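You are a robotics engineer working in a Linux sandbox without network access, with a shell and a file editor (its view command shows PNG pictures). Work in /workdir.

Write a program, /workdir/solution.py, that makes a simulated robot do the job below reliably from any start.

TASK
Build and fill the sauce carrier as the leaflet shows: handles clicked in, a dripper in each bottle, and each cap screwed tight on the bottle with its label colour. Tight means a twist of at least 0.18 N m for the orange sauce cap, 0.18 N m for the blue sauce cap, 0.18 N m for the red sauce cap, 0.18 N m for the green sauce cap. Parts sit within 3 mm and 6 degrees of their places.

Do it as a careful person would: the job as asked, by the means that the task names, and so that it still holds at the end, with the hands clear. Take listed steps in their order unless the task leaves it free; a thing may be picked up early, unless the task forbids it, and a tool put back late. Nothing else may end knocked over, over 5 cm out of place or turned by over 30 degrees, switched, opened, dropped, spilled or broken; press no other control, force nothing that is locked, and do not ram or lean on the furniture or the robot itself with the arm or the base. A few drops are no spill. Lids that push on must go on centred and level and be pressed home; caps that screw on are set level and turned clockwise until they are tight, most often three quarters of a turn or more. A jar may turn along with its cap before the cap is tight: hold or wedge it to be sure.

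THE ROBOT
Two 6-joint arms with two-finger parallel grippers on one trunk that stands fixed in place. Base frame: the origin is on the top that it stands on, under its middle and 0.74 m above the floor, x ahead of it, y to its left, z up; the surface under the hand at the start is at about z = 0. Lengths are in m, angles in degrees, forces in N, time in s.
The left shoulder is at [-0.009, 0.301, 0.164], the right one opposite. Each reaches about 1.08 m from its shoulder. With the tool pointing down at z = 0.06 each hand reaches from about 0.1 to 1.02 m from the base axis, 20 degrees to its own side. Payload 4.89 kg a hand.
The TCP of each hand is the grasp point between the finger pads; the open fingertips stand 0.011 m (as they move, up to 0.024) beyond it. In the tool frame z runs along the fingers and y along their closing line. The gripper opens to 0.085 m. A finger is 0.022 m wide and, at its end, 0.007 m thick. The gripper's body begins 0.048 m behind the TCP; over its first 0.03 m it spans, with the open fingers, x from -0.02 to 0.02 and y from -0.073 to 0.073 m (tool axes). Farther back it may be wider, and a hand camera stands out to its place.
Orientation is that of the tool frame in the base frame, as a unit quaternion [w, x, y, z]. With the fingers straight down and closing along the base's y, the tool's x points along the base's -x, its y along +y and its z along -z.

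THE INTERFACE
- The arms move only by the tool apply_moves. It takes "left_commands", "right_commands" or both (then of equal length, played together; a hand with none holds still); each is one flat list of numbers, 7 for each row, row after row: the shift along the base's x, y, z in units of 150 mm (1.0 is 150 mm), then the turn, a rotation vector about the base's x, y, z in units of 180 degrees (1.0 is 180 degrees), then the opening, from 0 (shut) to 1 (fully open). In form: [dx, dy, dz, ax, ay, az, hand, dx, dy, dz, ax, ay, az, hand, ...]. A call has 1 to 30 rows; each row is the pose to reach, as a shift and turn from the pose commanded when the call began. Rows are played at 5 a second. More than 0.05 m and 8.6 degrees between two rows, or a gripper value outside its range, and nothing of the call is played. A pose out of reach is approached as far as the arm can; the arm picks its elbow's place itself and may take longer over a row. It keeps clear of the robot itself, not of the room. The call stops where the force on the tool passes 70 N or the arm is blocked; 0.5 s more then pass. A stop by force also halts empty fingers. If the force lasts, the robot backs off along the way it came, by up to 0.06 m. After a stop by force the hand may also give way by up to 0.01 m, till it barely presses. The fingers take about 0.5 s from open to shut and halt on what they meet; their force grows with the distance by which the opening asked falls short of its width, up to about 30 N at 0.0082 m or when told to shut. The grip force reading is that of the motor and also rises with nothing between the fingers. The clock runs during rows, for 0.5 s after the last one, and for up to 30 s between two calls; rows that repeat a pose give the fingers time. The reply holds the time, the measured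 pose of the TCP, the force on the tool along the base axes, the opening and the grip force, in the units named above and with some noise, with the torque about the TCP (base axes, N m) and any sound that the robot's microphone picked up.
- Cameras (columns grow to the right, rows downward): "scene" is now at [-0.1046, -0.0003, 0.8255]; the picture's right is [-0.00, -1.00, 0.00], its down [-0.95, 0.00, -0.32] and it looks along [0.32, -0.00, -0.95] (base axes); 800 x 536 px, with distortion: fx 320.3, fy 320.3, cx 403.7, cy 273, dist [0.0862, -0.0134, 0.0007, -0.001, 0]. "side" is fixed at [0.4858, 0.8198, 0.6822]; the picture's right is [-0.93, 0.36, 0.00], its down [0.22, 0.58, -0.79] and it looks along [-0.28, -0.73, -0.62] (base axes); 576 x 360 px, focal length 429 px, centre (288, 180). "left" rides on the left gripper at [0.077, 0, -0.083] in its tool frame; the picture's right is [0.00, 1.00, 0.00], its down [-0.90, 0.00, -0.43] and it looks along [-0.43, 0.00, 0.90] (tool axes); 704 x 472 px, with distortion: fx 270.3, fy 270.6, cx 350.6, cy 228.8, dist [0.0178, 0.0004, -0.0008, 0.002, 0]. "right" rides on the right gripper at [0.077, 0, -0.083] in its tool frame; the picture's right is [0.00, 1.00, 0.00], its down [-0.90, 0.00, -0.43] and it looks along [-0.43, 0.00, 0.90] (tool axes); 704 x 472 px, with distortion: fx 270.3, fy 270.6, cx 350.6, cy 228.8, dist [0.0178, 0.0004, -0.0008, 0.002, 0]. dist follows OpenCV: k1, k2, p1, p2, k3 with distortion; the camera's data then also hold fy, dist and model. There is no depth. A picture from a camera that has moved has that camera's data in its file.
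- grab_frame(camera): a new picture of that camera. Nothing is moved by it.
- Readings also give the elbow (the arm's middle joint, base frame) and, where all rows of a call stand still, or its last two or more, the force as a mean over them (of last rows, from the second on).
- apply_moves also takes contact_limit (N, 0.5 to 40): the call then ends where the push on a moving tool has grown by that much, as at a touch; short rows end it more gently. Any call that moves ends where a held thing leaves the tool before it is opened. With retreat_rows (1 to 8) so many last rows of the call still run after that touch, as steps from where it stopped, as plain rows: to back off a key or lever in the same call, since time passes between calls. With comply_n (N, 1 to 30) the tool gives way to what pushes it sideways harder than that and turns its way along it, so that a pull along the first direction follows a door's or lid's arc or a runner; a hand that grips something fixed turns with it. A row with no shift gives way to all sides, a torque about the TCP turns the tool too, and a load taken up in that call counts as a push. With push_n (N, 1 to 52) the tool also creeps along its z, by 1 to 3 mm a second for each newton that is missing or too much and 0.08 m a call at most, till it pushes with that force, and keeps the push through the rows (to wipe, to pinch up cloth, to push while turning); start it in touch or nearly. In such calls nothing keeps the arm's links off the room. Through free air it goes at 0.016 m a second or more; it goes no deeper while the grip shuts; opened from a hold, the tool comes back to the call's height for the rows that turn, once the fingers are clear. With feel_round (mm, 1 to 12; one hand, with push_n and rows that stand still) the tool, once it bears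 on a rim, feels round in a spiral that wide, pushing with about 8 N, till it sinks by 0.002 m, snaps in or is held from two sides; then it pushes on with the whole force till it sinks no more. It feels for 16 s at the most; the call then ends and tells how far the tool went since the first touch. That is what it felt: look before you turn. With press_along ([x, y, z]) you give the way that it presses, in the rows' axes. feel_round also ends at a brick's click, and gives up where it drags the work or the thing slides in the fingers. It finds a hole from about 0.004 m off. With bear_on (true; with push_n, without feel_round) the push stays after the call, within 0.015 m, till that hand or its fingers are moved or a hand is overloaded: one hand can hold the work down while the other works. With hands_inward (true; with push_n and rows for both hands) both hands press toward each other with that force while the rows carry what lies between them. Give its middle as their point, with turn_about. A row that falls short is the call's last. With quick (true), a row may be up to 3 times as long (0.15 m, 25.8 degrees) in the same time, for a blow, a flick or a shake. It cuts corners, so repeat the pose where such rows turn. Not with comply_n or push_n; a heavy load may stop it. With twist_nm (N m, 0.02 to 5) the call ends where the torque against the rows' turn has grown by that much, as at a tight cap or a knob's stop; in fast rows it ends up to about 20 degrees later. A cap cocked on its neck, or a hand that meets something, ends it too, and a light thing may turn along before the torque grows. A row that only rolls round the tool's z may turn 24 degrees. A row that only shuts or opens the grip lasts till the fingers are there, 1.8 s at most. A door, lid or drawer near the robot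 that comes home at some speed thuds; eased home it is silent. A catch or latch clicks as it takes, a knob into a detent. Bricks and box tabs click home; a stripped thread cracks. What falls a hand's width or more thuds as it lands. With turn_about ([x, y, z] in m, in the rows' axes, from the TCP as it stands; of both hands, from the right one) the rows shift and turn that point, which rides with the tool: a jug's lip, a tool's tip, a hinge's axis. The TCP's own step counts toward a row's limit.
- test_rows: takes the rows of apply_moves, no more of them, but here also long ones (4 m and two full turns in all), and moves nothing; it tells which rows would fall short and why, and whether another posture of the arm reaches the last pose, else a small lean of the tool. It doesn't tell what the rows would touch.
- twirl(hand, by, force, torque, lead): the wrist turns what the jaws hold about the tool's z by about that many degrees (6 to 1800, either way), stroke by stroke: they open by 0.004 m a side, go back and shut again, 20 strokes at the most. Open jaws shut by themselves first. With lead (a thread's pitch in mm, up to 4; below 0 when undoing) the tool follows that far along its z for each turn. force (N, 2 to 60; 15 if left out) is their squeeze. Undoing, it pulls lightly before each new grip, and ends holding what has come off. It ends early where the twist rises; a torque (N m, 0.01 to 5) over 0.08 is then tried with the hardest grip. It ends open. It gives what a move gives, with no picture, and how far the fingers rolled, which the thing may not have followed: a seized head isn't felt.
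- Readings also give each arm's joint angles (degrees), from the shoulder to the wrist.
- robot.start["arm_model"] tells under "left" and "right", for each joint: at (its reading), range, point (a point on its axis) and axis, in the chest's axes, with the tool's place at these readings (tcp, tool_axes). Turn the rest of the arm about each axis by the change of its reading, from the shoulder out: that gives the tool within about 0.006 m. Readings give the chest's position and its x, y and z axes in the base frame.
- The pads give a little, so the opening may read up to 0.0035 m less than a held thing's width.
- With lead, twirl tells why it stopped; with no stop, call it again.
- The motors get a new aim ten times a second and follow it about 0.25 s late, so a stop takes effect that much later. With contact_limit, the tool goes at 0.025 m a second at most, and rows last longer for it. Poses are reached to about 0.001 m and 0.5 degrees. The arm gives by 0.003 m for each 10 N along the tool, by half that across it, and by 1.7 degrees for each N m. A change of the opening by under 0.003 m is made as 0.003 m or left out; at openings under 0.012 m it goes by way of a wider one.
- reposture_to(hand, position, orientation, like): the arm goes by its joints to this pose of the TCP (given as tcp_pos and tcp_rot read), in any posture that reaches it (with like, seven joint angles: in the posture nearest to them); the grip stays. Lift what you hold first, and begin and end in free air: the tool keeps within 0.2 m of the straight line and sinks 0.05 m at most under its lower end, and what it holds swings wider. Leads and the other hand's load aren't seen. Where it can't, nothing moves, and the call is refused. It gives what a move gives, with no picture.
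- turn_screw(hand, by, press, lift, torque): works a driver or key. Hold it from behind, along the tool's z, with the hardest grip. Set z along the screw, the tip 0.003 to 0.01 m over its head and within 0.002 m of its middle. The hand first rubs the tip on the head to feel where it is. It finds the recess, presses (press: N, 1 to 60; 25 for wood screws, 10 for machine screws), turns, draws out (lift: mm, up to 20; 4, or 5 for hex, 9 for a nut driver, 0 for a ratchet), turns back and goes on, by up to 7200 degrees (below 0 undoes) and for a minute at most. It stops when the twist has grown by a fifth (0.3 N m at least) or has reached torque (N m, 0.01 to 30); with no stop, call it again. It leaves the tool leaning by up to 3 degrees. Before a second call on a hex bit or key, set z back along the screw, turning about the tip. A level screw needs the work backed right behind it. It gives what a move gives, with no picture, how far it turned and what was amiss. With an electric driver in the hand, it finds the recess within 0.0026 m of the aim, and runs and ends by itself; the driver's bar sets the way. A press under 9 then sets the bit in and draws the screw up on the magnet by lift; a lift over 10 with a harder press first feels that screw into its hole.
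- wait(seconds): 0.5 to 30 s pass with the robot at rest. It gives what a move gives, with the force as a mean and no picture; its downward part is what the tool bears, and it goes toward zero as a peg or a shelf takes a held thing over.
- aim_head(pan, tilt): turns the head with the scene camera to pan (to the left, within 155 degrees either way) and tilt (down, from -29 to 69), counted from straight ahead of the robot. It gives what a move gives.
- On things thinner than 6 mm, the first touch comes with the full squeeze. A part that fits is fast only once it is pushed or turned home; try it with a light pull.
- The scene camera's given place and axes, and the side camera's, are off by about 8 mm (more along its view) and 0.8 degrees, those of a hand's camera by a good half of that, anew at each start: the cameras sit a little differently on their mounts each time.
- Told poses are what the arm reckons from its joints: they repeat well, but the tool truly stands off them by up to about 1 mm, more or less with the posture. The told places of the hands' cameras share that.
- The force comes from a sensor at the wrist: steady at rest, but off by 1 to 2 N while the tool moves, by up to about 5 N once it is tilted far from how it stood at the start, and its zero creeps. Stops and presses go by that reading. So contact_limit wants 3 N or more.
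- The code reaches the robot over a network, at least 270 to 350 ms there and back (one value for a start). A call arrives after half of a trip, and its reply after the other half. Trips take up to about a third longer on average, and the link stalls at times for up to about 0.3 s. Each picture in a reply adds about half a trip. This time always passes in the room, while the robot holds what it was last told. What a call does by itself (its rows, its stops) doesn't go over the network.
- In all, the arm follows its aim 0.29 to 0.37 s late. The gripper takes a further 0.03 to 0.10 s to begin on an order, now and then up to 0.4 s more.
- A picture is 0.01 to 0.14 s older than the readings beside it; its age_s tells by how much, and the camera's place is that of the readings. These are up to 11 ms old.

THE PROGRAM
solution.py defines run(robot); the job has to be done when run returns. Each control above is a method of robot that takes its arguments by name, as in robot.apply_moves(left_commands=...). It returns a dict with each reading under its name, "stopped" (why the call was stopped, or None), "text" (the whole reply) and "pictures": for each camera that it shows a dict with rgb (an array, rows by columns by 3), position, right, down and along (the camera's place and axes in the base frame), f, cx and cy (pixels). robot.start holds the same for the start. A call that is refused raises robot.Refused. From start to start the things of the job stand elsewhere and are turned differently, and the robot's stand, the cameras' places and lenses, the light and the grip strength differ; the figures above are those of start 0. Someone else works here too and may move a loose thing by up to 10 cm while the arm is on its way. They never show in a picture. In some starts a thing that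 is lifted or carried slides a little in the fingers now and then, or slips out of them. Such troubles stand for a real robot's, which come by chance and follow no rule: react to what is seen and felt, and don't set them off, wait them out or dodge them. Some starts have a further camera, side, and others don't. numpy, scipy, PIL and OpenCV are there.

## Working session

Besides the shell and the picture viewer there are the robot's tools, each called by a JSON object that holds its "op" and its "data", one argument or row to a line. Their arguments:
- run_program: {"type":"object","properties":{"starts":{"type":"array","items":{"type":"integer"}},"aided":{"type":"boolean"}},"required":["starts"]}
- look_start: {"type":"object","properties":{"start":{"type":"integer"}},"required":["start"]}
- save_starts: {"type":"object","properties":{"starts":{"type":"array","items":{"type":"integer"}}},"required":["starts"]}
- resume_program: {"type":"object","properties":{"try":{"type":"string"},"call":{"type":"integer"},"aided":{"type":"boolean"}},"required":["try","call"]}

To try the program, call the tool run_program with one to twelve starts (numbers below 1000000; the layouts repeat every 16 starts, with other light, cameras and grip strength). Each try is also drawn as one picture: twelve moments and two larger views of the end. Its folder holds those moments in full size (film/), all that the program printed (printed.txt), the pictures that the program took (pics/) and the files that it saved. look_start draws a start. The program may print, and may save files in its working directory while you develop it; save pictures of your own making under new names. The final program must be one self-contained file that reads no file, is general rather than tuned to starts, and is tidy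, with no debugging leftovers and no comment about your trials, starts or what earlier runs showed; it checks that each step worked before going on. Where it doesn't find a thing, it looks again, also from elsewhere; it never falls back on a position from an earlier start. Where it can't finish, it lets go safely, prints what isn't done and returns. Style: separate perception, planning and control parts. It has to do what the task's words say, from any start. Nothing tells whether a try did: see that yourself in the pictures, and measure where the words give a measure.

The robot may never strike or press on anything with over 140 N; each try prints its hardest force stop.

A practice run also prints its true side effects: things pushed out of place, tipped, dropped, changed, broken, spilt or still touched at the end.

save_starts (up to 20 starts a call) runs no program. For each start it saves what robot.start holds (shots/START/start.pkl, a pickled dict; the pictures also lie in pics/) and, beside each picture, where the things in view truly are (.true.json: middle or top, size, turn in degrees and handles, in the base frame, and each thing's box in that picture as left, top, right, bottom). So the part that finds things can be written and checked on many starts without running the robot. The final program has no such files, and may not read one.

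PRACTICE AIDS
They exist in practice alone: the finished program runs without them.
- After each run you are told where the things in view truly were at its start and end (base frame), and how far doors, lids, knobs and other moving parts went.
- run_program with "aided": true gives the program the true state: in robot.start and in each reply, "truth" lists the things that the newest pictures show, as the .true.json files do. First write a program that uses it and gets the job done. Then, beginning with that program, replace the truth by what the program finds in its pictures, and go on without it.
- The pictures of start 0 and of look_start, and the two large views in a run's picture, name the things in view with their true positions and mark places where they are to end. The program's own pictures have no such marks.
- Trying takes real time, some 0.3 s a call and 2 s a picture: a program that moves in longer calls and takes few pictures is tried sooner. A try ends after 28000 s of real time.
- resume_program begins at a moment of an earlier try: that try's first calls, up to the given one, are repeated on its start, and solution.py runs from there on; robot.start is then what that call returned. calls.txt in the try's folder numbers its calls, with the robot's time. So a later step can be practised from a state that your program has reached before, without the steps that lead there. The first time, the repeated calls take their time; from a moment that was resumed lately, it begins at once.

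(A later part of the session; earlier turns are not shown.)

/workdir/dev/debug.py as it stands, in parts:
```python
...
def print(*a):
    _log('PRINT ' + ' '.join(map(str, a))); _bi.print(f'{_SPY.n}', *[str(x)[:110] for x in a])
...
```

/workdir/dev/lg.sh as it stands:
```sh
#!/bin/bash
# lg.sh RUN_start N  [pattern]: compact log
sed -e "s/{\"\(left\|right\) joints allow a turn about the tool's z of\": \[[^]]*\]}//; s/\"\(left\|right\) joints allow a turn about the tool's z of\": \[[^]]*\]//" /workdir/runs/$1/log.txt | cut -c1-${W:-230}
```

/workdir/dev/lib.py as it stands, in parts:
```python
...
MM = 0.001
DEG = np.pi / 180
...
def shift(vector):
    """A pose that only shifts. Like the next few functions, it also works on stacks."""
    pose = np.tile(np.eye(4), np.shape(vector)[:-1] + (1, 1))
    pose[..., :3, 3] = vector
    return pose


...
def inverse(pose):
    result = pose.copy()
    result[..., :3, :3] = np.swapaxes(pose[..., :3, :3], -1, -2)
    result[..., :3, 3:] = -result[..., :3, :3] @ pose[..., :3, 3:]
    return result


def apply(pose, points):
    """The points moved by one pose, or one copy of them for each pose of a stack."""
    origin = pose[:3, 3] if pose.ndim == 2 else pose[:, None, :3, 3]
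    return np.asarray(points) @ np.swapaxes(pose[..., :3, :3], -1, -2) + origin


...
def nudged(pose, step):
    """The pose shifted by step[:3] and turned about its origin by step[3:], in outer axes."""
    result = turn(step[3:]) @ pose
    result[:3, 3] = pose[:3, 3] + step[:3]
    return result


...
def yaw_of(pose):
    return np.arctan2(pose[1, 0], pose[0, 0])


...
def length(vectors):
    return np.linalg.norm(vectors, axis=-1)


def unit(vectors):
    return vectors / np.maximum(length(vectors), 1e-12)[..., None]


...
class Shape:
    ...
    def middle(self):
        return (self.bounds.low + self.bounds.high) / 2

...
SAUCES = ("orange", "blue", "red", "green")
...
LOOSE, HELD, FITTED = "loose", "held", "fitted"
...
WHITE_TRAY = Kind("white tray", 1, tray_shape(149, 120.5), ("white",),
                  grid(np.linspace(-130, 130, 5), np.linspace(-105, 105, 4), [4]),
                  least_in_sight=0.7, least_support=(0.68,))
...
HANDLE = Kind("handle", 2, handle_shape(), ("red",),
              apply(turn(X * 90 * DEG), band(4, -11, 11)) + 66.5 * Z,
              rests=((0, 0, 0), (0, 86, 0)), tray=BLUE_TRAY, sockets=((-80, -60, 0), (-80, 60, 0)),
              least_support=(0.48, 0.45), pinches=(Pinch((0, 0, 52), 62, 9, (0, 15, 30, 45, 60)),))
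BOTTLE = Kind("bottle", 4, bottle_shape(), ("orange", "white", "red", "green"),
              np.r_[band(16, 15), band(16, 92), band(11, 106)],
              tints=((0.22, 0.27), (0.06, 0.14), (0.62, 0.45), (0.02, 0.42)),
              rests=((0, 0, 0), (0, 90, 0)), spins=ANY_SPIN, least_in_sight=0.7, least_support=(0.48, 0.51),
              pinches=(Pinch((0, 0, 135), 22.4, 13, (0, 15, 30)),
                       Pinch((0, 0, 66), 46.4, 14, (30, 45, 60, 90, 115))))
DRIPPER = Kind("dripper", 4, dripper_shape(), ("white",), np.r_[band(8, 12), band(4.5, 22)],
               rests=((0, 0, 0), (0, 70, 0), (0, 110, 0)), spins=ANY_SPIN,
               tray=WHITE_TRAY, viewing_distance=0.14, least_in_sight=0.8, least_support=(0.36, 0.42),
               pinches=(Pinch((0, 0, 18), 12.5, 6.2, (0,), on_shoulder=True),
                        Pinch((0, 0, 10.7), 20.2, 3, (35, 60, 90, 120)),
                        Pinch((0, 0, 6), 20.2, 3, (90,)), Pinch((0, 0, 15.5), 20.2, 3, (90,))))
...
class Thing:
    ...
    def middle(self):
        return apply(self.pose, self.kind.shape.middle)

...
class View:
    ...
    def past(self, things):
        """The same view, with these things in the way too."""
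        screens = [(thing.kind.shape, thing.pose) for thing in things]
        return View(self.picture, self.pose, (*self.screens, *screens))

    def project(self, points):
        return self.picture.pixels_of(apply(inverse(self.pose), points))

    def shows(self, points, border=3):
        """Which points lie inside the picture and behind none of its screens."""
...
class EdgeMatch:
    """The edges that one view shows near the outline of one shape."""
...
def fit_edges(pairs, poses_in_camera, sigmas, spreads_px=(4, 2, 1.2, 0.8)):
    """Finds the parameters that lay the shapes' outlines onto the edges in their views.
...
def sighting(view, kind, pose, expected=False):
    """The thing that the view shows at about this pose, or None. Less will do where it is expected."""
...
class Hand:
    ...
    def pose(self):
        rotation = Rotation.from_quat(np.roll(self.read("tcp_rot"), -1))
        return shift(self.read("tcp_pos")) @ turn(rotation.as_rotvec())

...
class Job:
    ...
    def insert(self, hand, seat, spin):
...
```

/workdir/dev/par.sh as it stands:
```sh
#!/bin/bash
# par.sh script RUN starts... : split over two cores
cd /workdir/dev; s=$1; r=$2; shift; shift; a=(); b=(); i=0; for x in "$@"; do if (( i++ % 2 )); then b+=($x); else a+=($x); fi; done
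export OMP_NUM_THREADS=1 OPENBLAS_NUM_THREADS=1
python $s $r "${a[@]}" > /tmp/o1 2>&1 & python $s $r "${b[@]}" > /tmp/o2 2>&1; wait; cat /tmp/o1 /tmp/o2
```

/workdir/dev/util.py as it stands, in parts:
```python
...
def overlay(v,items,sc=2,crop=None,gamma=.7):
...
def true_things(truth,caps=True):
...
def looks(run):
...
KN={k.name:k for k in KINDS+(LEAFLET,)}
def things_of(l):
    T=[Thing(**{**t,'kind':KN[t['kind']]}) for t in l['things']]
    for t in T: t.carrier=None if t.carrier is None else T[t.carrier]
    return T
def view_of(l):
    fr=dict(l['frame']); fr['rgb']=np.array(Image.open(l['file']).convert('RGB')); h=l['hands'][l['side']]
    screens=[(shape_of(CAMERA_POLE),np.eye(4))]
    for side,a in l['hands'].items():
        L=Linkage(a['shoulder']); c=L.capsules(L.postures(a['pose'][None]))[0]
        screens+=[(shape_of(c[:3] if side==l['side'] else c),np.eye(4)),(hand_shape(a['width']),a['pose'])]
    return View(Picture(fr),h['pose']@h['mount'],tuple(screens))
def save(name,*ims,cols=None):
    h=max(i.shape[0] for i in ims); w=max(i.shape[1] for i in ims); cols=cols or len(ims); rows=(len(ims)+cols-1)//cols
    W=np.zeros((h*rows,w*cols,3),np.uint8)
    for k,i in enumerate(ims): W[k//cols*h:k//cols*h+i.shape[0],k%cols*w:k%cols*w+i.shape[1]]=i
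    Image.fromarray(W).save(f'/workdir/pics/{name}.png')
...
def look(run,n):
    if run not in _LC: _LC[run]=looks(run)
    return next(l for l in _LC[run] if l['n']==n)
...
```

```bash
cd /workdir; for s in 25 29; do echo == $s; dev/lg.sh 019_start$s | grep "inhand handle\|pick_up < handle\|closeup.*handle\|PRINT" | head -16 | cut -c1-170; done; dev/lg.sh 019_start25 | awk '$1>=710 && $1<=728' | grep " mv " | cut -c1-130
```

```text
== 25
252 552 PRINT Setback: the fingers did not close on the dripper.
678 1408 pick_up < handle [254.7 788.9   4. ] y-0.0 up1.00 loose> T(left w62 lean0 c0.51)
680 1413   closeup True < handle [255.2 788.9   4. ] y0.1 up1.00 loose> moved[ 0.56 -0.01  0.06] sup0.57 true-est[-0.2  1.1  0.1] yaw0.0 tilt0 cpu0.3
689 1427   inhand handle [0. 0. 0. 0. 0. 0.] sup0.63 true-est[-0.2  0.2 -0.8] yaw0.0 tilt0
692 1432   inhand handle [0. 0. 0. 0. 0. 0.] sup0.62 true-est[-0.   1.1 -0.2] yaw5.0 tilt1
700 1447   closeup True < handle [465.4 597.3  53. ] y5.1 up1.00 fitted> moved[-0.12 -0.17  0.1 ] sup0.48 true-est[0.6 1.7 0.1] yaw5.0 tilt0 cpu0.8
706 1462 pick_up < handle [254.4 905.9   4. ] y0.1 up1.00 loose> T(left w62 lean0 c0.52)
708 1466   closeup True < handle [254.8 908.9   4. ] y0.1 up1.00 loose> moved[ 0.41  3.   -0.01] sup0.61 true-est[0.2 1.1 0.1] yaw0.0 tilt0 cpu0.3
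717 1479   inhand handle [0. 0. 0. 0. 0. 0.] sup0.69 true-est[-0.2  0.6 -0.2] yaw0.0 tilt0
720 1486   inhand handle [0. 0. 0. 0. 0. 0.] sup0.43 true-est[ 0.2  0.6 -1.7] yaw2.0 tilt0
758 1535   inhand handle [0. 0. 0. 0. 0. 0.] sup0.41 true-est[-0.2  0.7 -2. ] yaw2.0 tilt0
804 1597   inhand handle [0. 0. 0. 0. 0. 0.] sup0.43 true-est[ 0.2  0.8 -1. ] yaw1.0 tilt0
858 1669 PRINT Setback: the handle does not go down into its place.
859 1669   inhand handle [0. 0. 0. 0. 0. 0.] sup0.44 true-est[-0.3  0.9 -1.1] yaw1.0 tilt0
862 1676   inhand handle [0. 0. 0. 0. 0. 0.] sup0.46 true-est[-0.7  0.6 -1.3] yaw-3.0 tilt0
904 1734 PRINT Setback: the handle can't be set down.
== 29
568 1213 pick_up < handle [252.7 387.7   4. ] y0.2 up1.00 loose> T(right w62 lean0 c0.81)
574 1239   closeup True < handle [255.  390.2   4. ] y0.2 up1.00 loose> moved[ 2.31  2.48 -0.01] sup0.69 true-est[ 0.  -0.2  0.1] yaw0.0 tilt0 cpu0.3
579 1249   inhand handle [0. 0. 0. 0. 0. 0.] sup0.69 true-est[ 0.1  0.  -0.3] yaw0.0 tilt0
582 1256   inhand handle [0. 0. 0. 0. 0. 0.] sup0.48 true-est[-0.1  0.8 -2. ] yaw-19.0 tilt0
611 1296   inhand handle [0. 0. 0. 0. 0. 0.] sup0.50 true-est[ 0.4 -0.2 -1.8] yaw-19.0 tilt1
659 1362   inhand handle [0. 0. 0. 0. 0. 0.] sup0.50 true-est[ 0.3  0.2 -1.8] yaw-19.0 tilt0
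712 1436 PRINT Setback: the handle does not go down into its place.
713 1436   inhand handle [0. 0. 0. 0. 0. 0.] sup0.54 true-est[-0.2  0.6 -1.1] yaw-20.0 tilt0
716 1443   inhand handle [0. 0. 0. 0. 0. 0.] sup0.52 true-est[ 0.6 -0.2 -1.8] yaw-2.0 tilt0
748 1492 pick_up < handle [255.  390.2   4. ] y0.2 up1.00 loose> T(right w62 lean15 c1.34)
750 1494   closeup True < handle [255.  389.2   4. ] y-0.1 up1.00 loose> moved[ 0.04 -1.   -0.3 ] sup0.79 true-est[-0.  -0.2  0.1] yaw-2.0 tilt0 cpu0.4
759 1509   inhand handle [0. 0. 0. 0. 0. 0.] sup0.70 true-est[ 0.3 -0.1 -0.7] yaw-2.0 tilt0
762 1516   inhand handle [0. 0. 0. 0. 0. 0.] sup0.72 true-est[ 0.2 -0.  -0.6] yaw-19.0 tilt0
799 1570   closeup True < handle [439.7 101.6  53. ] y-17.1 up1.00 fitted> moved[-0.1  -0.01 -0.15] sup0.61 true-est[-0.7  0.4  0.1] yaw-17.0 tilt0 cpu0.8
809 1589 pick_up < handle [254.9 509.6   4. ] y0.2 up1.00 loose> T(left w62 lean0 c0.66)
814 1609   closeup True < handle [254.8 510.2   4. ] y0.3 up1.00 loose> moved[ 0.12 -2.05  0.25] sup0.55 true-est[ 0.2 -0.2  0.1] yaw0.0 tilt0 cpu0.3
710 1471   mv l n9 {'contact_limit': 6} p[254.9 908.8  66.1] w76.5 F[-0.1  0.3 -0.2] T[-0.09 -0.02  0.  ] 
711 1472   mv l n1  p[254.6 909.   65.4] w76.5 F[-0.2  0.5  0.1] T[-0.11 -0.04  0.01] 
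712 1473   mv l n1  p[254.5 908.9  65.4] w76.5 F[-0.1  0.4  0.1] T[-0.1  -0.03  0.  ] 
713 1474   mv l n1  p[254.4 908.7  65.3] w76.5 F[ 0.3  0.8 -0.1] T[-0.17  0.05 -0.01] 
714 1475   mv l n1  p[255.1 909.   66.4] w76.5 F[0.1 0.2 0.4] T[-0.08  0.02  0.  ] 
715 1477   mv l n2  p[255.6 908.9  66.5] w60.3 F[-0.2 -0.3  2.9] T[-0.11  0.01  0.  ] 
716 1479   mv l n5  p[255.5 908.6 125.7] w60.3 F[ 0.1  0.4 -0.6] T[-0.1   0.01 -0.02] 
718 1484   mv l n10  p[209.7 575.5 272.2] w60.3 F[ 0.2  1.  -0.4] T[-0.2   0.04 -0.01] 
719 1486   mv l n4  p[210.  574.4 156.2] w60.3 F[ 0.1 -0.1  0. ] T[-0.05  0.02  0.01] 
721 1489   mv l n3  p[211.  576.2 148.6] w60.3 F[0.4 0.8 0.2] T[-0.16  0.05  0.  ] 
722 1491   mv l n4 {'contact_limit': 5} p[211.6 577.  137.5] w60.3 F[-0.1  0.5 -0.3] T[-0.13 -0.02  0.01] 
723 1492   mv l n1  p[211.  576.3 137.7] w60.3 F[ 0.3  1.5 -0.2] T[-0.27  0.04  0.01] 
724 1493   mv l n1  p[212.  575.6 137.1] w60.3 F[ 0.   0.9 -0.1] T[-0.19 -0.01  0.01] 
725 1494   mv l n1  p[211.  576.3 136.8] w60.3 F[ 0.3  0.8 -0.7] T[-0.16  0.05  0.01] 
726 1495   mv l n1  p[212.4 576.4 137.9] w60.3 F[ 0.1  0.8 -0.9] T[-0.18  0.01  0.  ] 
727 1497   mv l n21 {'contact_limit': 5} p[212.4 576.3 135.7] w60.3 F[0.  0.5 0.1] T[-0.13 -0.03  0.  ] {'stopped': 'stopped in ro
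728 1498   mv l n2  p[212.3 576.3 138.5] w60.3 F[-0.1  0.7 -0.8] T[-0.15 -0.02 -0.02] 
```

```bash
cd /workdir/dev; cat > /tmp/v.py <<'E'
import sys; sys.path.insert(0,'/workdir/dev')
from util import *
ims=[]
for run,n in (('019_start25',717),('019_start25',720),('019_start29',579),('019_start29',582)):
    l=look(run,n); v=view_of(l); h=l['hands'][l['side']]
    ims.append(overlay(v,[(HANDLE.shape,h['pose']@h['load_pose'])],sc=3,crop=(230,190,470,370)))
save('a',*ims,cols=2)
E
python /tmp/v.py
```

```text
(no output)
```

View /workdir/pics/a.png

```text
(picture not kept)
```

```bash
cd /workdir; cd dev; cat > t_hand3.py <<'E'
from util import *
kind=KN[sys.argv[1]]
def fit(view,tool,expected,sig,starts):
    shape=kind.shape if kind.shape.cones else kind.shape.crosswise
    to_camera,pads=inverse(view.pose)@tool,shift(.018*Z)
    sl=lambda s: nudged(pads,s)@inverse(pads)@expected
    out=[]
    for s0 in starts:
        st=fit_edges([(view,shape)],lambda st:[to_camera@sl(s0+st)],sig,(3,2,1.2,.8))
        out.append((EdgeMatch(view,shape,tool@sl(s0+st),1).mean_support,s0+st))
    s,x=max(out,key=lambda o:o[0]); return s,x,sl(x),EdgeMatch(view,shape,tool@expected,1).mean_support
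for run in sys.argv[2:]:
    seen=0
    for l in looks(run):
        h=l['hands'][l['side']]
        if h['load'] is None: seen=0; continue
        if l['things'][h['load']]['kind']!=kind.name or not l['file']: continue
        seen+=1
        if seen>3: continue
        v=view_of(l); v=v.past([t for t in things_of(l) if t.state==FITTED])
        s,x,P,s0=fit(v,h['pose'],h['load_pose'],np.array([.6,.4,1.5,0,1,2])*U,[np.r_[-d*MM*h['pose'][2,:3],0,0,0] for d in (0,2,4,7)])
        c=[np.array(t['centre']) for t in l['truth'] if kind.name in t['name']]; m=apply(h['pose']@P,kind.shape.middle)
        e=h['pose'][:3,:3].T@(min(c,key=lambda c:length(c-m))-m)*1000 if c else ''
        print(run[4:],l['n'],f'{s0:.2f}->{s:.2f}',(x/U)[[0,1,2,4,5]].round(1),'foot',((P-h['load_pose'])[0,3]*1000).round(1),'err',np.round(e,1) if len(e) else '')
E
python t_hand3.py handle 019_start{16,23,24,25,26,28,29,31}
```

```text
start16 613 0.51->0.72 [-0.3  0.4  0.9 -0.   0.3] foot -0.3 err [ 0.3 -0.5 -1.1]
start16 616 0.43->0.63 [-0.2  0.4  1.  -0.2 -0. ] foot -0.4 err [-0.3 -0.1 -1.1]
start16 644 0.66->0.76 [-0.2  0.4  0.  -0.2  0.3] foot -0.3 err [-0.2 -0.7  1. ]
start16 647 0.60->0.63 [ 0.1  0.2 -0.3 -0.2  0.5] foot -0.0 err [-0.7 -0.6  0.8]
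start23 696 0.50->0.74 [ 0.   0.4  0.4  0.3 -0.2] foot 0.3 err [ 0.3 -0.6 -0.5]
start23 699 0.52->0.72 [ 0.1  0.4  0.2 -0.3 -0.2] foot -0.1 err [-0.3  0.2  0.6]
start23 730 0.49->0.72 [-0.4 -0.4  1.3  0.2  0.1] foot -0.2 err [ 0.3  1.1 -1.2]
start23 734 0.46->0.85 [-0.1 -0.5  0.8  0.1  0.2] foot 0.0 err [ 0.8  0.2 -0.6]
start24 550 0.60->0.78 [-0.2 -0.4  0.1 -0.3 -0. ] foot -0.4 err [0.5 0.4 0.3]
start24 553 0.51->0.65 [-0.1 -0.4  0.3 -0.1  0.1] foot -0.2 err [ 0.2  0.2 -0. ]
start24 582 0.62->0.75 [-0.2  0.4  0.3  0.1  0.2] foot -0.1 err [ 0.5 -0.7  0.5]
start24 586 0.60->0.68 [-0.2  0.4  0.5  0.4 -0.1] foot 0.1 err [0.7 0.3 0.1]
start25 689 0.57->0.76 [-0.6  0.4  1.1  0.4 -0.4] foot -0.3 err [ 0.3 -0.6 -0.3]
start25 692 0.58->0.63 [-0.6  0.3  0.9  0.3 -0.3] foot -0.4 err [ 0.6 -1.4 -0.6]
start25 717 0.64->0.79 [-0.5  0.4  0.7  0.4 -0.2] foot -0.3 err [ 0.3 -0.9 -0.5]
start25 720 0.40->0.77 [-0.1  0.5  2.2  0.2  2.8] foot 0.1 err [ 0.3 -1.  -0.5]
start25 758 0.39->0.77 [-0.1  0.5  2.1  0.3  2.8] foot 0.2 err [-0.1 -1.2 -0. ]
start26 693 0.57->0.79 [-0.5 -0.5  0.7 -0.1  0.1] foot -0.6 err [0.2 0.3 0. ]
start26 696 0.54->0.76 [-0.5 -0.5  0.8 -0.2  0.1] foot -0.6 err [ 0.1  0.3 -0.8]
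start26 721 0.59->0.85 [-0.3  0.4  0.8  0.1 -0.1] foot -0.2 err [ 0.2 -0.4 -0.2]
start26 725 0.51->0.70 [ 0.   0.6  0.1 -0.3 -0.3] foot -0.2 err [ 0.2 -0.6  0.9]
start28 631 0.49->0.77 [-0.2  0.4  1.1  0.4  0. ] foot 0.1 err [ 0.6 -0.1 -0.5]
start28 635 0.48->0.74 [-0.3  0.4  1.   0.   0.2] foot -0.2 err [ 1.1 -0.3 -1.2]
start28 662 0.50->0.68 [-0.2 -0.4  0.4  0.2  0.8] foot 0.0 err [ 0.6 -0.  -0.2]
start28 666 0.40->0.84 [ 0.1 -0.5  0.8  0.4  0.1] foot 0.4 err [-0.4  0.  -0.6]
start29 579 0.65->0.79 [-0.1  0.4  0.4  0.2  0.1] foot 0.1 err [ 0.1 -0.4 -0.1]
start29 582 0.44->0.72 [-0.3  0.4  1.8 -0.5  2. ] foot -0.6 err [-0.1 -1.   0.2]
start29 611 0.45->0.75 [-0.3  0.4  1.8 -0.1  2.2] foot -0.4 err [ 0.8 -0.3 -0. ]
start29 759 0.66->0.75 [0.  0.3 0.2 0.7 0.6] foot 0.5 err [ 0.4 -0.2  0.4]
start29 762 0.68->0.77 [ 0.2  0.3  0.1 -0.2  0.9] foot 0.0 err [ 0.2 -0.4  0.4]
start29 820 0.53->0.76 [-0.2 -0.5  0.6 -0.1 -0.1] foot -0.3 err [ 0.1  0.6 -0. ]
start29 824 0.19->0.63 [-0.1 -0.6  2.  -0.3  4.2] foot -0.3 err [ 0.6  0.9 -0.1]
start29 859 0.22->0.62 [ 0.1 -0.5  1.8  0.2  4.4] foot 0.2 err [ 0.4  0.2 -0.4]
start31 569 0.45->0.73 [-0.4 -0.5  1.   0.1 -0.1] foot -0.3 err [ 0.8 -0.   0.2]
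start31 572 0.37->0.58 [-0.4 -0.5  1.2  0.2  0. ] foot -0.3 err [ 0.1  0.3 -0.6]
start31 600 0.57->0.71 [-0.5 -0.4  0.4 -0.  -0.6] foot -0.5 err [0.1 0.3 0.3]
start31 603 0.57->0.67 [-0.6 -0.4  0.8  0.  -0.3] foot -0.5 err [ 0.4  0.6 -0.6]
```

```bash
cd /workdir; dev/lg.sh 019_start22 | awk '$1>=22 && $1<=50' | grep -v "can_finish\|route\|n1  p" | cut -c1-190 | head -34; W=700 dev/lg.sh 019_start22 | grep -o "[+~]<[a-z]* bottle[^>]*>[^<]*\|pick_up <[a-z]* bottle[^>]*>\|PRINT.*slipped" | cut -c1-120; dev/lg.sh 019_start22 | awk '$1>=209 && $1<=214' | grep " mv " | cut -c1-220
```

```text
22 49   update cpu2.1 +< divider [333.6 843.7   4. ] y89.8 up1.00 loose>s0.55 true-est[0.4 0.3 0. ] yaw-91.0 tilt0 +< divider [333.9 931.7   4. ] y89.8 up1.00 loose>s0.44 true-est[1.1 0.3 0.
22 49 go_to_see [0.37 0.16 0.02] 0.2400 [[0.41 0.3  0.43],[0.48 0.76 0.31]]
23 58   mv l n20  p[370.4 159.8 260.1] w85.3 F[-0.2  0.3 -0.7] T[-0.05 -0.04 -0.05] 
24 58   update cpu0.9 +<blue bottle [440.8 190.7   4. ] y0.0 up1.00 loose>s0.68 true-est[-0.8 -0.7 -0. ] yaw-90.0 tilt0 +<green bottle [370.5 189.8   4. ] y0.0 up1.00 loose>s0.57 true-est[-0
24 58 bring_base_within_reach 
24 58 find base
24 58 base_shift < base [304.5 517.6   0. ] y-157.5 up1.00 loose>
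24 58 transfer < handle [253.4 784.    4. ] y-0.2 up1.00 loose> [437.8 555.4  53. ] 0.0410
24 58   transfer -> T(left w62 lean0 c0.52) cpu0.3
24 58 transfer < handle [253.4 784.    4. ] y-0.2 up1.00 loose> [183.9 517.4  53. ] 0.0410
24 58   transfer -> None cpu0.1
24 58 transfer < handle [253.4 784.    4. ] y-0.2 up1.00 loose> [446.8 592.3  53. ] 0.0410
24 58   transfer -> T(left w62 lean0 c0.52) cpu0.1
24 58 transfer < handle [253.4 784.    4. ] y-0.2 up1.00 loose> [209.6 493.9  53. ] 0.0410
24 58   transfer -> None cpu0.1
24 58 transfer < handle [253.4 784.    4. ] y-0.2 up1.00 loose> [454.5 578.8  53. ] 0.0410
24 58   transfer -> T(left w62 lean0 c0.53) cpu0.1
24 58 transfer < handle [253.4 784.    4. ] y-0.2 up1.00 loose> [217.3 480.5  53. ] 0.0410
24 58   transfer -> None cpu0.1
24 58 transfer < handle [253.4 784.    4. ] y-0.2 up1.00 loose> [462.9 548.7  53. ] 0.0410
24 58   transfer -> T(left w62 lean0 c0.53) cpu0.2
24 58 transfer < handle [253.4 784.    4. ] y-0.2 up1.00 loose> [209.  510.6  53. ] 0.0410
24 58   transfer -> None cpu0.1
24 58 transfer < handle [253.4 784.    4. ] y-0.2 up1.00 loose> [441.7 569.9  53. ] 0.0410
24 58   transfer -> T(left w62 lean0 c0.51) cpu0.2
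24 58 transfer < handle [253.4 784.    4. ] y-0.2 up1.00 loose> [187.7 531.9  53. ] 0.0410
24 58   transfer -> None cpu0.1
24 58 transfer < handle [253.4 784.    4. ] y-0.2 up1.00 loose> [431.4 619.5  53. ] 0.0410
24 58   transfer -> T(left w62 lean0 c0.52) cpu0.2
24 58 transfer < handle [253.4 784.    4. ] y-0.2 up1.00 loose> [225.  466.7  53. ] 0.0410
24 58   transfer -> None cpu0.1
24 58 transfer < handle [253.4 784.    4. ] y-0.2 up1.00 loose> [426.2 569.9  53. ] 0.0410
24 58   transfer -> T(left w62 lean0 c0.51) cpu0.2
24 58 transfer < handle [253.4 784.    4. ] y-0.2 up1.00 loose> [172.2 531.9  53. ] 0.0410
+<orange bottle [300.4 190.3   4. ] y0.0 up1.00 loose>s0.68 true-est[-0.4 -0.3 -0. ] yaw-90.0 tilt0 +
+<blue bottle [440.8 190.7   4. ] y0.0 up1.00 loose>s0.68 true-est[-0.8 -0.7 -0. ] yaw-90.0 tilt0 +
+<red bottle [245.4 105.6   0. ] y0.0 up1.00 loose>s0.50 true-est[-2.4 -0.6 -0. ] yaw-89.0 tilt0
pick_up <orange bottle [300.4 190.3   4. ] y0.0 up1.00 loose>
pick_up <blue bottle [440.8 190.7   4. ] y0.0 up1.00 loose>
PRINT Setback: the bottle slipped
~<green bottle [441.7 188.4   4. ] y-0.5 up1.00 loose> true-est[-1.7  1.6 -0. ] yaw-90.0 tilt0
pick_up <blue bottle [370.4 189.3   4. ] y0.0 up1.00 loose>
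pick_up <red bottle [244.  104.6   0. ] y0.0 up1.00 loose>
209 462   mv l n1  p[439.9 189.8 150.1] w36.9 F[-0.6  0.7 -1.6] T[-0.12 -0.13 -0.01] 
210 463   mv l n1  p[439.8 189.8 150.1] w36.9 F[-0.7  0.9 -1.4] T[-0.13 -0.14 -0.01] 
211 464   mv l n1  p[440.7 188.9 150.2] w36.9 F[-0.6  1.  -1.5] T[-0.15 -0.11 -0.01] 
212 466   mv l n2  p[440.8 189.  150.4] w22.4 F[-1.1  1.  -1.2] T[-0.2  -0.11 -0.02] 
213 468   mv l n5  p[440.6 189.3 210.5] w0.0 F[-0.9  1.  -1.9] T[-0.15 -0.16 -0.02] {'stopped': 'stopped in row 5 (left hand): the held thing left the tool; the commanded pose is now the measured one', 'stopped in row 5 
214 470   mv l n5  p[440.1 189.3 280.7] w0.0 F[-0.5  1.1 -1.7] T[-0.19 -0.1  -0.03] 
```

```bash
cd /workdir; dev/lg.sh 019_start22 | awk '$1>=24 && $1<=48' | grep "base\|mv.*limit" | grep -v "can_finish" | cut -c1-170 | head -14; cd dev; cat > t_tint2.py <<'E'
from util import *
for s in sys.argv[2:]:
    run=f'{sys.argv[1]}_start{s}'; D={}
    for l in looks(run):
        if not l['file']: continue
        T=things_of(l); B=[t for t in T if t.kind is BOTTLE and t.state==LOOSE and not t.doubted]
        if not B: continue
        v=view_of(l); TT=[t for t in true_things(l['truth'],False) if t.kind is BOTTLE]
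        for b in B:
            if length(b.middle-v.eye)>BOTTLE.sight or not TT: continue
            w=v.past([t for t in T if t is not b and not t.doubted]); seen=sighting(w,BOTTLE,b.pose,True)
            t=min(TT,key=lambda t:length(t.middle-b.middle))
            if seen and length(t.middle-b.middle)<.02: D.setdefault((l['side'][0],t.sauce),[]).append(np.r_[seen.tint,l['n'],seen.extent,np.degrees(np.arcsin(unit(v.eye-b.middle)[2]))])
    pickle.dump(D,open(f'/tmp/tint_{run}.pkl','wb'))
    for c in 'lr':
        if any(k[0]==c for k in D): print(s,c,' | '.join(f"{q[0]} n{len(D[c,q])} {np.median(D[c,q],0)[:2]} gb[{np.min(D[c,q],0)[1]:.2f},{np.max(D[c,q],0)[1]:.2f}]" for q in SAUCES if (c,q) in D))
E
./par.sh t_tint2.py 019 16 18 36 21 22 25 26 28 31 24 23 29
```

```text
24 58 bring_base_within_reach 
24 58 find base
24 58 base_shift < base [304.5 517.6   0. ] y-157.5 up1.00 loose>
24 58   base_shift -> T(left w25.2 lean0 c0.56) cpu74.3
24 58 stand_before left < base [304.5 517.6   0. ] y-157.5 up1.00 loose> [-124.7    0.    70. ] 0.0392
26 93   closeup True < base [304.3 516.9   0. ] y-157.6 up1.00 loose> moved[ 0.    0.01 -0.  ] sup0.68 true-est[-0.3  1.1 -0. ] yaw-158.0 tilt0 cpu0.2
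28 99   mv l n9 {'contact_limit': 6} p[419.5 564.6  70.3] w39.2 F[-0.2  0.6 -0.3] T[-0.08 -0.01  0.01] 
34 109   mv l n16 {'contact_limit': 15} p[443.6 497.5  69.2] w25.6 F[-1.9  0.4 -0.6] T[-0.17 -0.11  0.13] 
37 113   closeup True < base [325.5 537.2   0. ] y161.5 up1.00 loose> moved[ 0. -0.  0.] sup0.68 true-est[ 0.5  0.8 -0. ] yaw161.0 tilt0 cpu0.2
37 113 find base slat
41 124   mv l n10 {'contact_limit': 6} p[396.7 843.   60.3] w20.0 F[-0.6  0.7 -0.8] T[-0.13 -0.1   0.  ] 
47 134   closeup False < base [325.5 537.2   0. ] y161.5 up1.00 loose?> moved[0. 0. 0.] sup0.01 true-est[-50.5  72.8  -0. ] yaw161.0 tilt0 cpu0.2
47 134 PRINT Setback: the base is not where it was.
16 r o n3 [0.31 0.3 ] gb[0.23,0.38] | b n3 [0.02 0.05] gb[0.04,0.08] | r n3 [0.89 0.35] gb[0.34,0.35] | g n4 [-0.03  0.42] gb[0.32,0.53]
36 r o n2 [0.4  0.46] gb[0.40,0.52] | b n4 [0.09 0.17] gb[0.16,0.20] | r n6 [0.86 0.35] gb[0.27,0.38] | g n5 [0.03 0.53] gb[0.49,0.85]
22 l o n2 [0.4  0.41] gb[0.40,0.42] | b n3 [0.11 0.19] gb[0.17,0.19] | r n5 [0.81 0.57] gb[0.32,0.73] | g n3 [0.06 0.5 ] gb[0.14,0.57]
26 l o n2 [0.36 0.41] gb[0.33,0.50] | b n4 [0.04 0.12] gb[0.11,0.12] | r n3 [0.86 0.51] gb[0.51,0.54] | g n8 [-0.02  0.52] gb[0.34,0.82]
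31 l o n1 [0.29 0.32] gb[0.32,0.32] | b n1 [0.04 0.13] gb[0.13,0.13] | r n1 [0.67 0.57] gb[0.57,0.57] | g n4 [0.   0.46] gb[0.41,0.82]
31 r o n1 [0.43 0.52] gb[0.52,0.52] | g n1 [-0.03  0.77] gb[0.77,0.77]
23 l o n4 [0.37 0.38] gb[0.30,0.48] | b n3 [0.09 0.14] gb[0.13,0.16] | g n6 [0.05 0.5 ] gb[0.41,0.93]
23 r o n1 [0.41 0.48] gb[0.48,0.48] | b n1 [0.05 0.11] gb[0.11,0.11] | r n1 [0.72 0.57] gb[0.57,0.57] | g n2 [-0.02  0.57] gb[0.50,0.65]
18 l o n2 [0.43 0.49] gb[0.48,0.49] | b n1 [0.08 0.17] gb[0.17,0.17] | g n2 [0.02 0.68] gb[0.63,0.72]
25 l o n4 [0.38 0.39] gb[0.30,0.48] | b n1 [0.08 0.12] gb[0.12,0.12] | r n1 [0.7  0.62] gb[0.62,0.62] | g n3 [0.04 0.63] gb[0.52,0.65]
28 l o n2 [0.24 0.26] gb[0.19,0.32] | b n2 [0.04 0.09] gb[0.09,0.10] | r n1 [0.67 0.55] gb[0.55,0.55] | g n6 [0.01 0.39] gb[0.35,0.59]
24 l o n2 [0.34 0.35] gb[0.35,0.35] | b n4 [0.07 0.14] gb[0.12,0.15] | r n4 [0.83 0.5 ] gb[0.34,0.60] | g n7 [0.02 0.49] gb[0.40,0.81]
29 l o n2 [0.31 0.34] gb[0.33,0.35] | b n3 [0.04 0.12] gb[0.11,0.13] | r n5 [0.91 0.55] gb[0.42,0.60] | g n5 [0.   0.49] gb[0.45,0.72]
```

```bash
cd /workdir; cd dev; cat > /tmp/v.py <<'E'
import sys; sys.path.insert(0,'/workdir/dev')
from util import *
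L=looks('019_start36'); d=[t for t in things_of(L[-1]) if t.kind is DRIPPER and t.state==LOOSE][0]; print(d.pose.round(4),d.middle*1000)
tray=[t for t in things_of(L[-1]) if t.kind is WHITE_TRAY][0]; print(tray.pose[:3,3]*1000,yaw_of(tray.pose)/DEG)
c=[]
for l in L:
    h=l['hands'][l['side']]; eye=(h['pose']@h['mount'])[:3,3]
    c.append((length(eye-d.middle),l['n']))
ims=[]
for _,n in sorted(c)[:8]:
    v=view_of(look('019_start36',n))
    if not v.shows(d.middle[None],30)[0]: continue
    x,y=v.project(d.middle); ims.append(overlay(v,[(DRIPPER.shape,d.pose),(WHITE_TRAY.shape,tray.pose)],sc=4,crop=(max(x-50,0),max(y-45,0),x+50,y+45),gamma=1.6)); print(n,v.eye)
save('a',*ims[:3],cols=3)
E
python /tmp/v.py
```

```text
[[ 0.01 -1.   -0.02  0.39]
 [-0.34 -0.03  0.94 -0.19]
 [-0.94  0.   -0.34  0.02]
 [ 0.    0.    0.    1.  ]] [ 390.74 -178.38   13.75]
[ 286.33 -283.85    0.  ] -0.055606956438285594
285 [ 0.34 -0.25  0.18]
201 [ 0.37 -0.21  0.21]
277 [ 0.34 -0.24  0.19]
210 [ 0.34 -0.22  0.21]
303 [ 0.29 -0.28  0.18]
295 [ 0.29 -0.28  0.19]
```

View /workdir/pics/a.png

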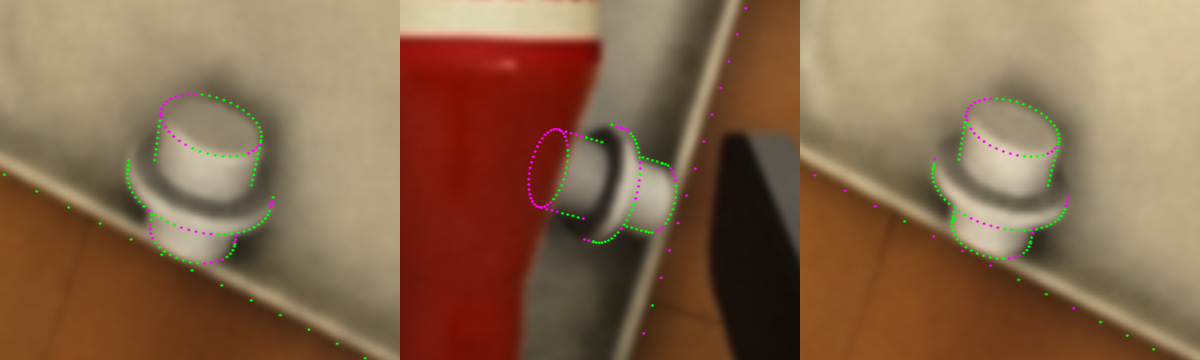

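```bash
cd /workdir/dev; cat > twists.py <<'E'
import re,sys,glob
import numpy as np
for f in sorted(glob.glob(f'/workdir/runs/{sys.argv[1]}_start*/log.txt')):
    out=[]; idle=[]; cur=None
    for line in open(f):
        m=re.search(r' mv .*w(-?[\d.]+) F\[(.*?)\] T\[(.*?)\]',line)
        if 'screw_on' in line: cur=[]; idle=[]; out.append((idle,cur))
        if 'centre' in line or 'click_in' in line: cur=None
        if m and cur is not None:
            t=float(m[3].split()[2])
            if "'push_n': 51" in line: cur.append(t)
            elif 'push_n' not in line and not cur: idle.append(t)
    if out: print(f.split('/')[-2][9:],' | '.join(' '.join(f'{100*(t-np.median(i)):.0f}' for t in c[1:]) for i,c in out), ' idle sd %.3f'%np.mean([np.std(i) for i,c in out if i]))
E
python twists.py 019; cd ..; dev/lg.sh 019_start23 | awk '$1>=436 && $1<=456' | grep " mv " | cut -c1-150 | sed "s/'press_along': \[0, 0, -1\], //; s/'bear_on': True/B/"
```

```text
16 23 24 | 28 28 | 27 27 | 25 24  idle sd 0.012
23 17 20 20 19 14 | 23 25 | 19 24 25 | 19 22 19 22 24 | 25 22  idle sd 0.011
24 24 20 21 18 24 | 18 31 25 | 22 24 | 26 23  idle sd 0.011
25 21 30 | 24 23 | 23 22 | 23 23  idle sd 0.014
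26 23 26 | 23 25 | 23 30 30 | 21 25 25  idle sd 0.008
28 20 22 23 | 21 28 23 | 22 23 | 22 23  idle sd 0.012
29 20 13 22 23 | 26 24 | 21 21 | 20 22 24  idle sd 0.010
31 24 26 | 21 26 27 | 23 26 | 20 24 26  idle sd 0.009
436 875   mv r n2  p[400.8 164.  179.3] w43.5 F[-0.4  0.6 -0.6] T[-0.1  -0.09 -0.02] 
437 878   mv r n10 {'quick': True} p[399.4 162.3 175.5] w43.5 F[ 0.   0.4 -0.5] T[-0.07 -0.03  0.01] 
438 880   mv r n10 {'quick': True} p[399.7 163.8 179.3] w43.5 F[-0.3  0.9 -0.3] T[-0.14 -0.06 -0.01] 
439 882   mv r n2  p[399.8 163.7 179.5] w29.6 F[-0.1  0.2  0.4] T[-0.06 -0.03  0.01] 
440 887   mv r n23 {'push_n': 8} p[400.9 163.7 178. ] w29.6 F[1.3 0.9 7.6] T[-0.14 -0.13  0.02] 
441 893   mv r n23 {'push_n': 8} p[400.  162.5 177.6] w29.6 F[0.6 0.6 7. ] T[-0.09 -0.16  0.1 ] 
442 895   mv r n2  p[400.  162.5 177.6] w43.5 F[-0.1  0.5 -0.9] T[-0.08 -0.03  0.01] 
443 898   mv r n10 {'quick': True} p[399.  162.7 173. ] w43.5 F[ 0.   0.7 -0.6] T[-0.12 -0.01  0.01] 
444 900   mv r n10 {'quick': True} p[399.9 163.2 177.6] w43.5 F[ 0.2  0.4 -0.6] T[-0.08  0.02  0.02] 
445 902   mv r n3  p[399.8 163.1 206.3] w43.5 F[ 0.3  0.6 -0.8] T[-0.09  0.01  0.01] 
446 903   mv r n2  p[399.8 163.2 206.2] w0.0 F[ 0.   0.5 -0.9] T[-0.1  -0.03  0.01] 
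447 906   mv r n10 {'contact_limit': 5} p[399.6 163.  193.9] w0.0 F[0.2 0.5 0.6] T[-0.1   0.01  0.02] {'stopped': 'stopped in row 10 (right hand): tou
448 909   mv r n8 {'push_n': 51, B} p[400.6 163.9 193.2] w0.0 F[-4.7 -4.4 51.2] T[-0.41  0.41  0.01] 
449 911   mv r n9 {'push_n': 51, B} p[400.4 163.9 193.1] w0.0 F[-2.9 -4.4 49.9] T[-0.21  0.18  0.18] 
450 914   mv r n9 {'push_n': 51, B} p[400.6 163.8 193. ] w0.0 F[-1.1  0.  49.4] T[-0.08  0.05  0.21] 
451 917   mv r n9 {'push_n': 51, B} p[401.4 164.2 193.3] w0.0 F[ 3.1  3.  50.1] T[-0.23 -0.27  0.21] 
452 920   mv r n9 {'push_n': 51, B} p[401.2 162.1 193.1] w0.0 F[ 6.4 -2.  50.5] T[-0.23 -0.15  0.2 ] 
453 922   mv r n9 {'push_n': 51, B} p[398.9 161.3 193.5] w0.0 F[ 2.6 -5.9 50.8] T[-0.41  0.    0.15] 
454 924   mv r n5  p[400.4 162.7 194. ] w0.0 F[-0.5 -1.3  7.8] T[-0.14 -0.04  0.02] 
455 926   mv r n5  p[401.2 162.5 260. ] w0.0 F[ 0.1  0.6 -1. ] T[-0.12  0.    0.02] 
456 931   mv r n21  p[399.7 163.4 246. ] w43.2 F[ 0.5  0.1 -0.9] T[-0.05  0.05  0.01] 
```

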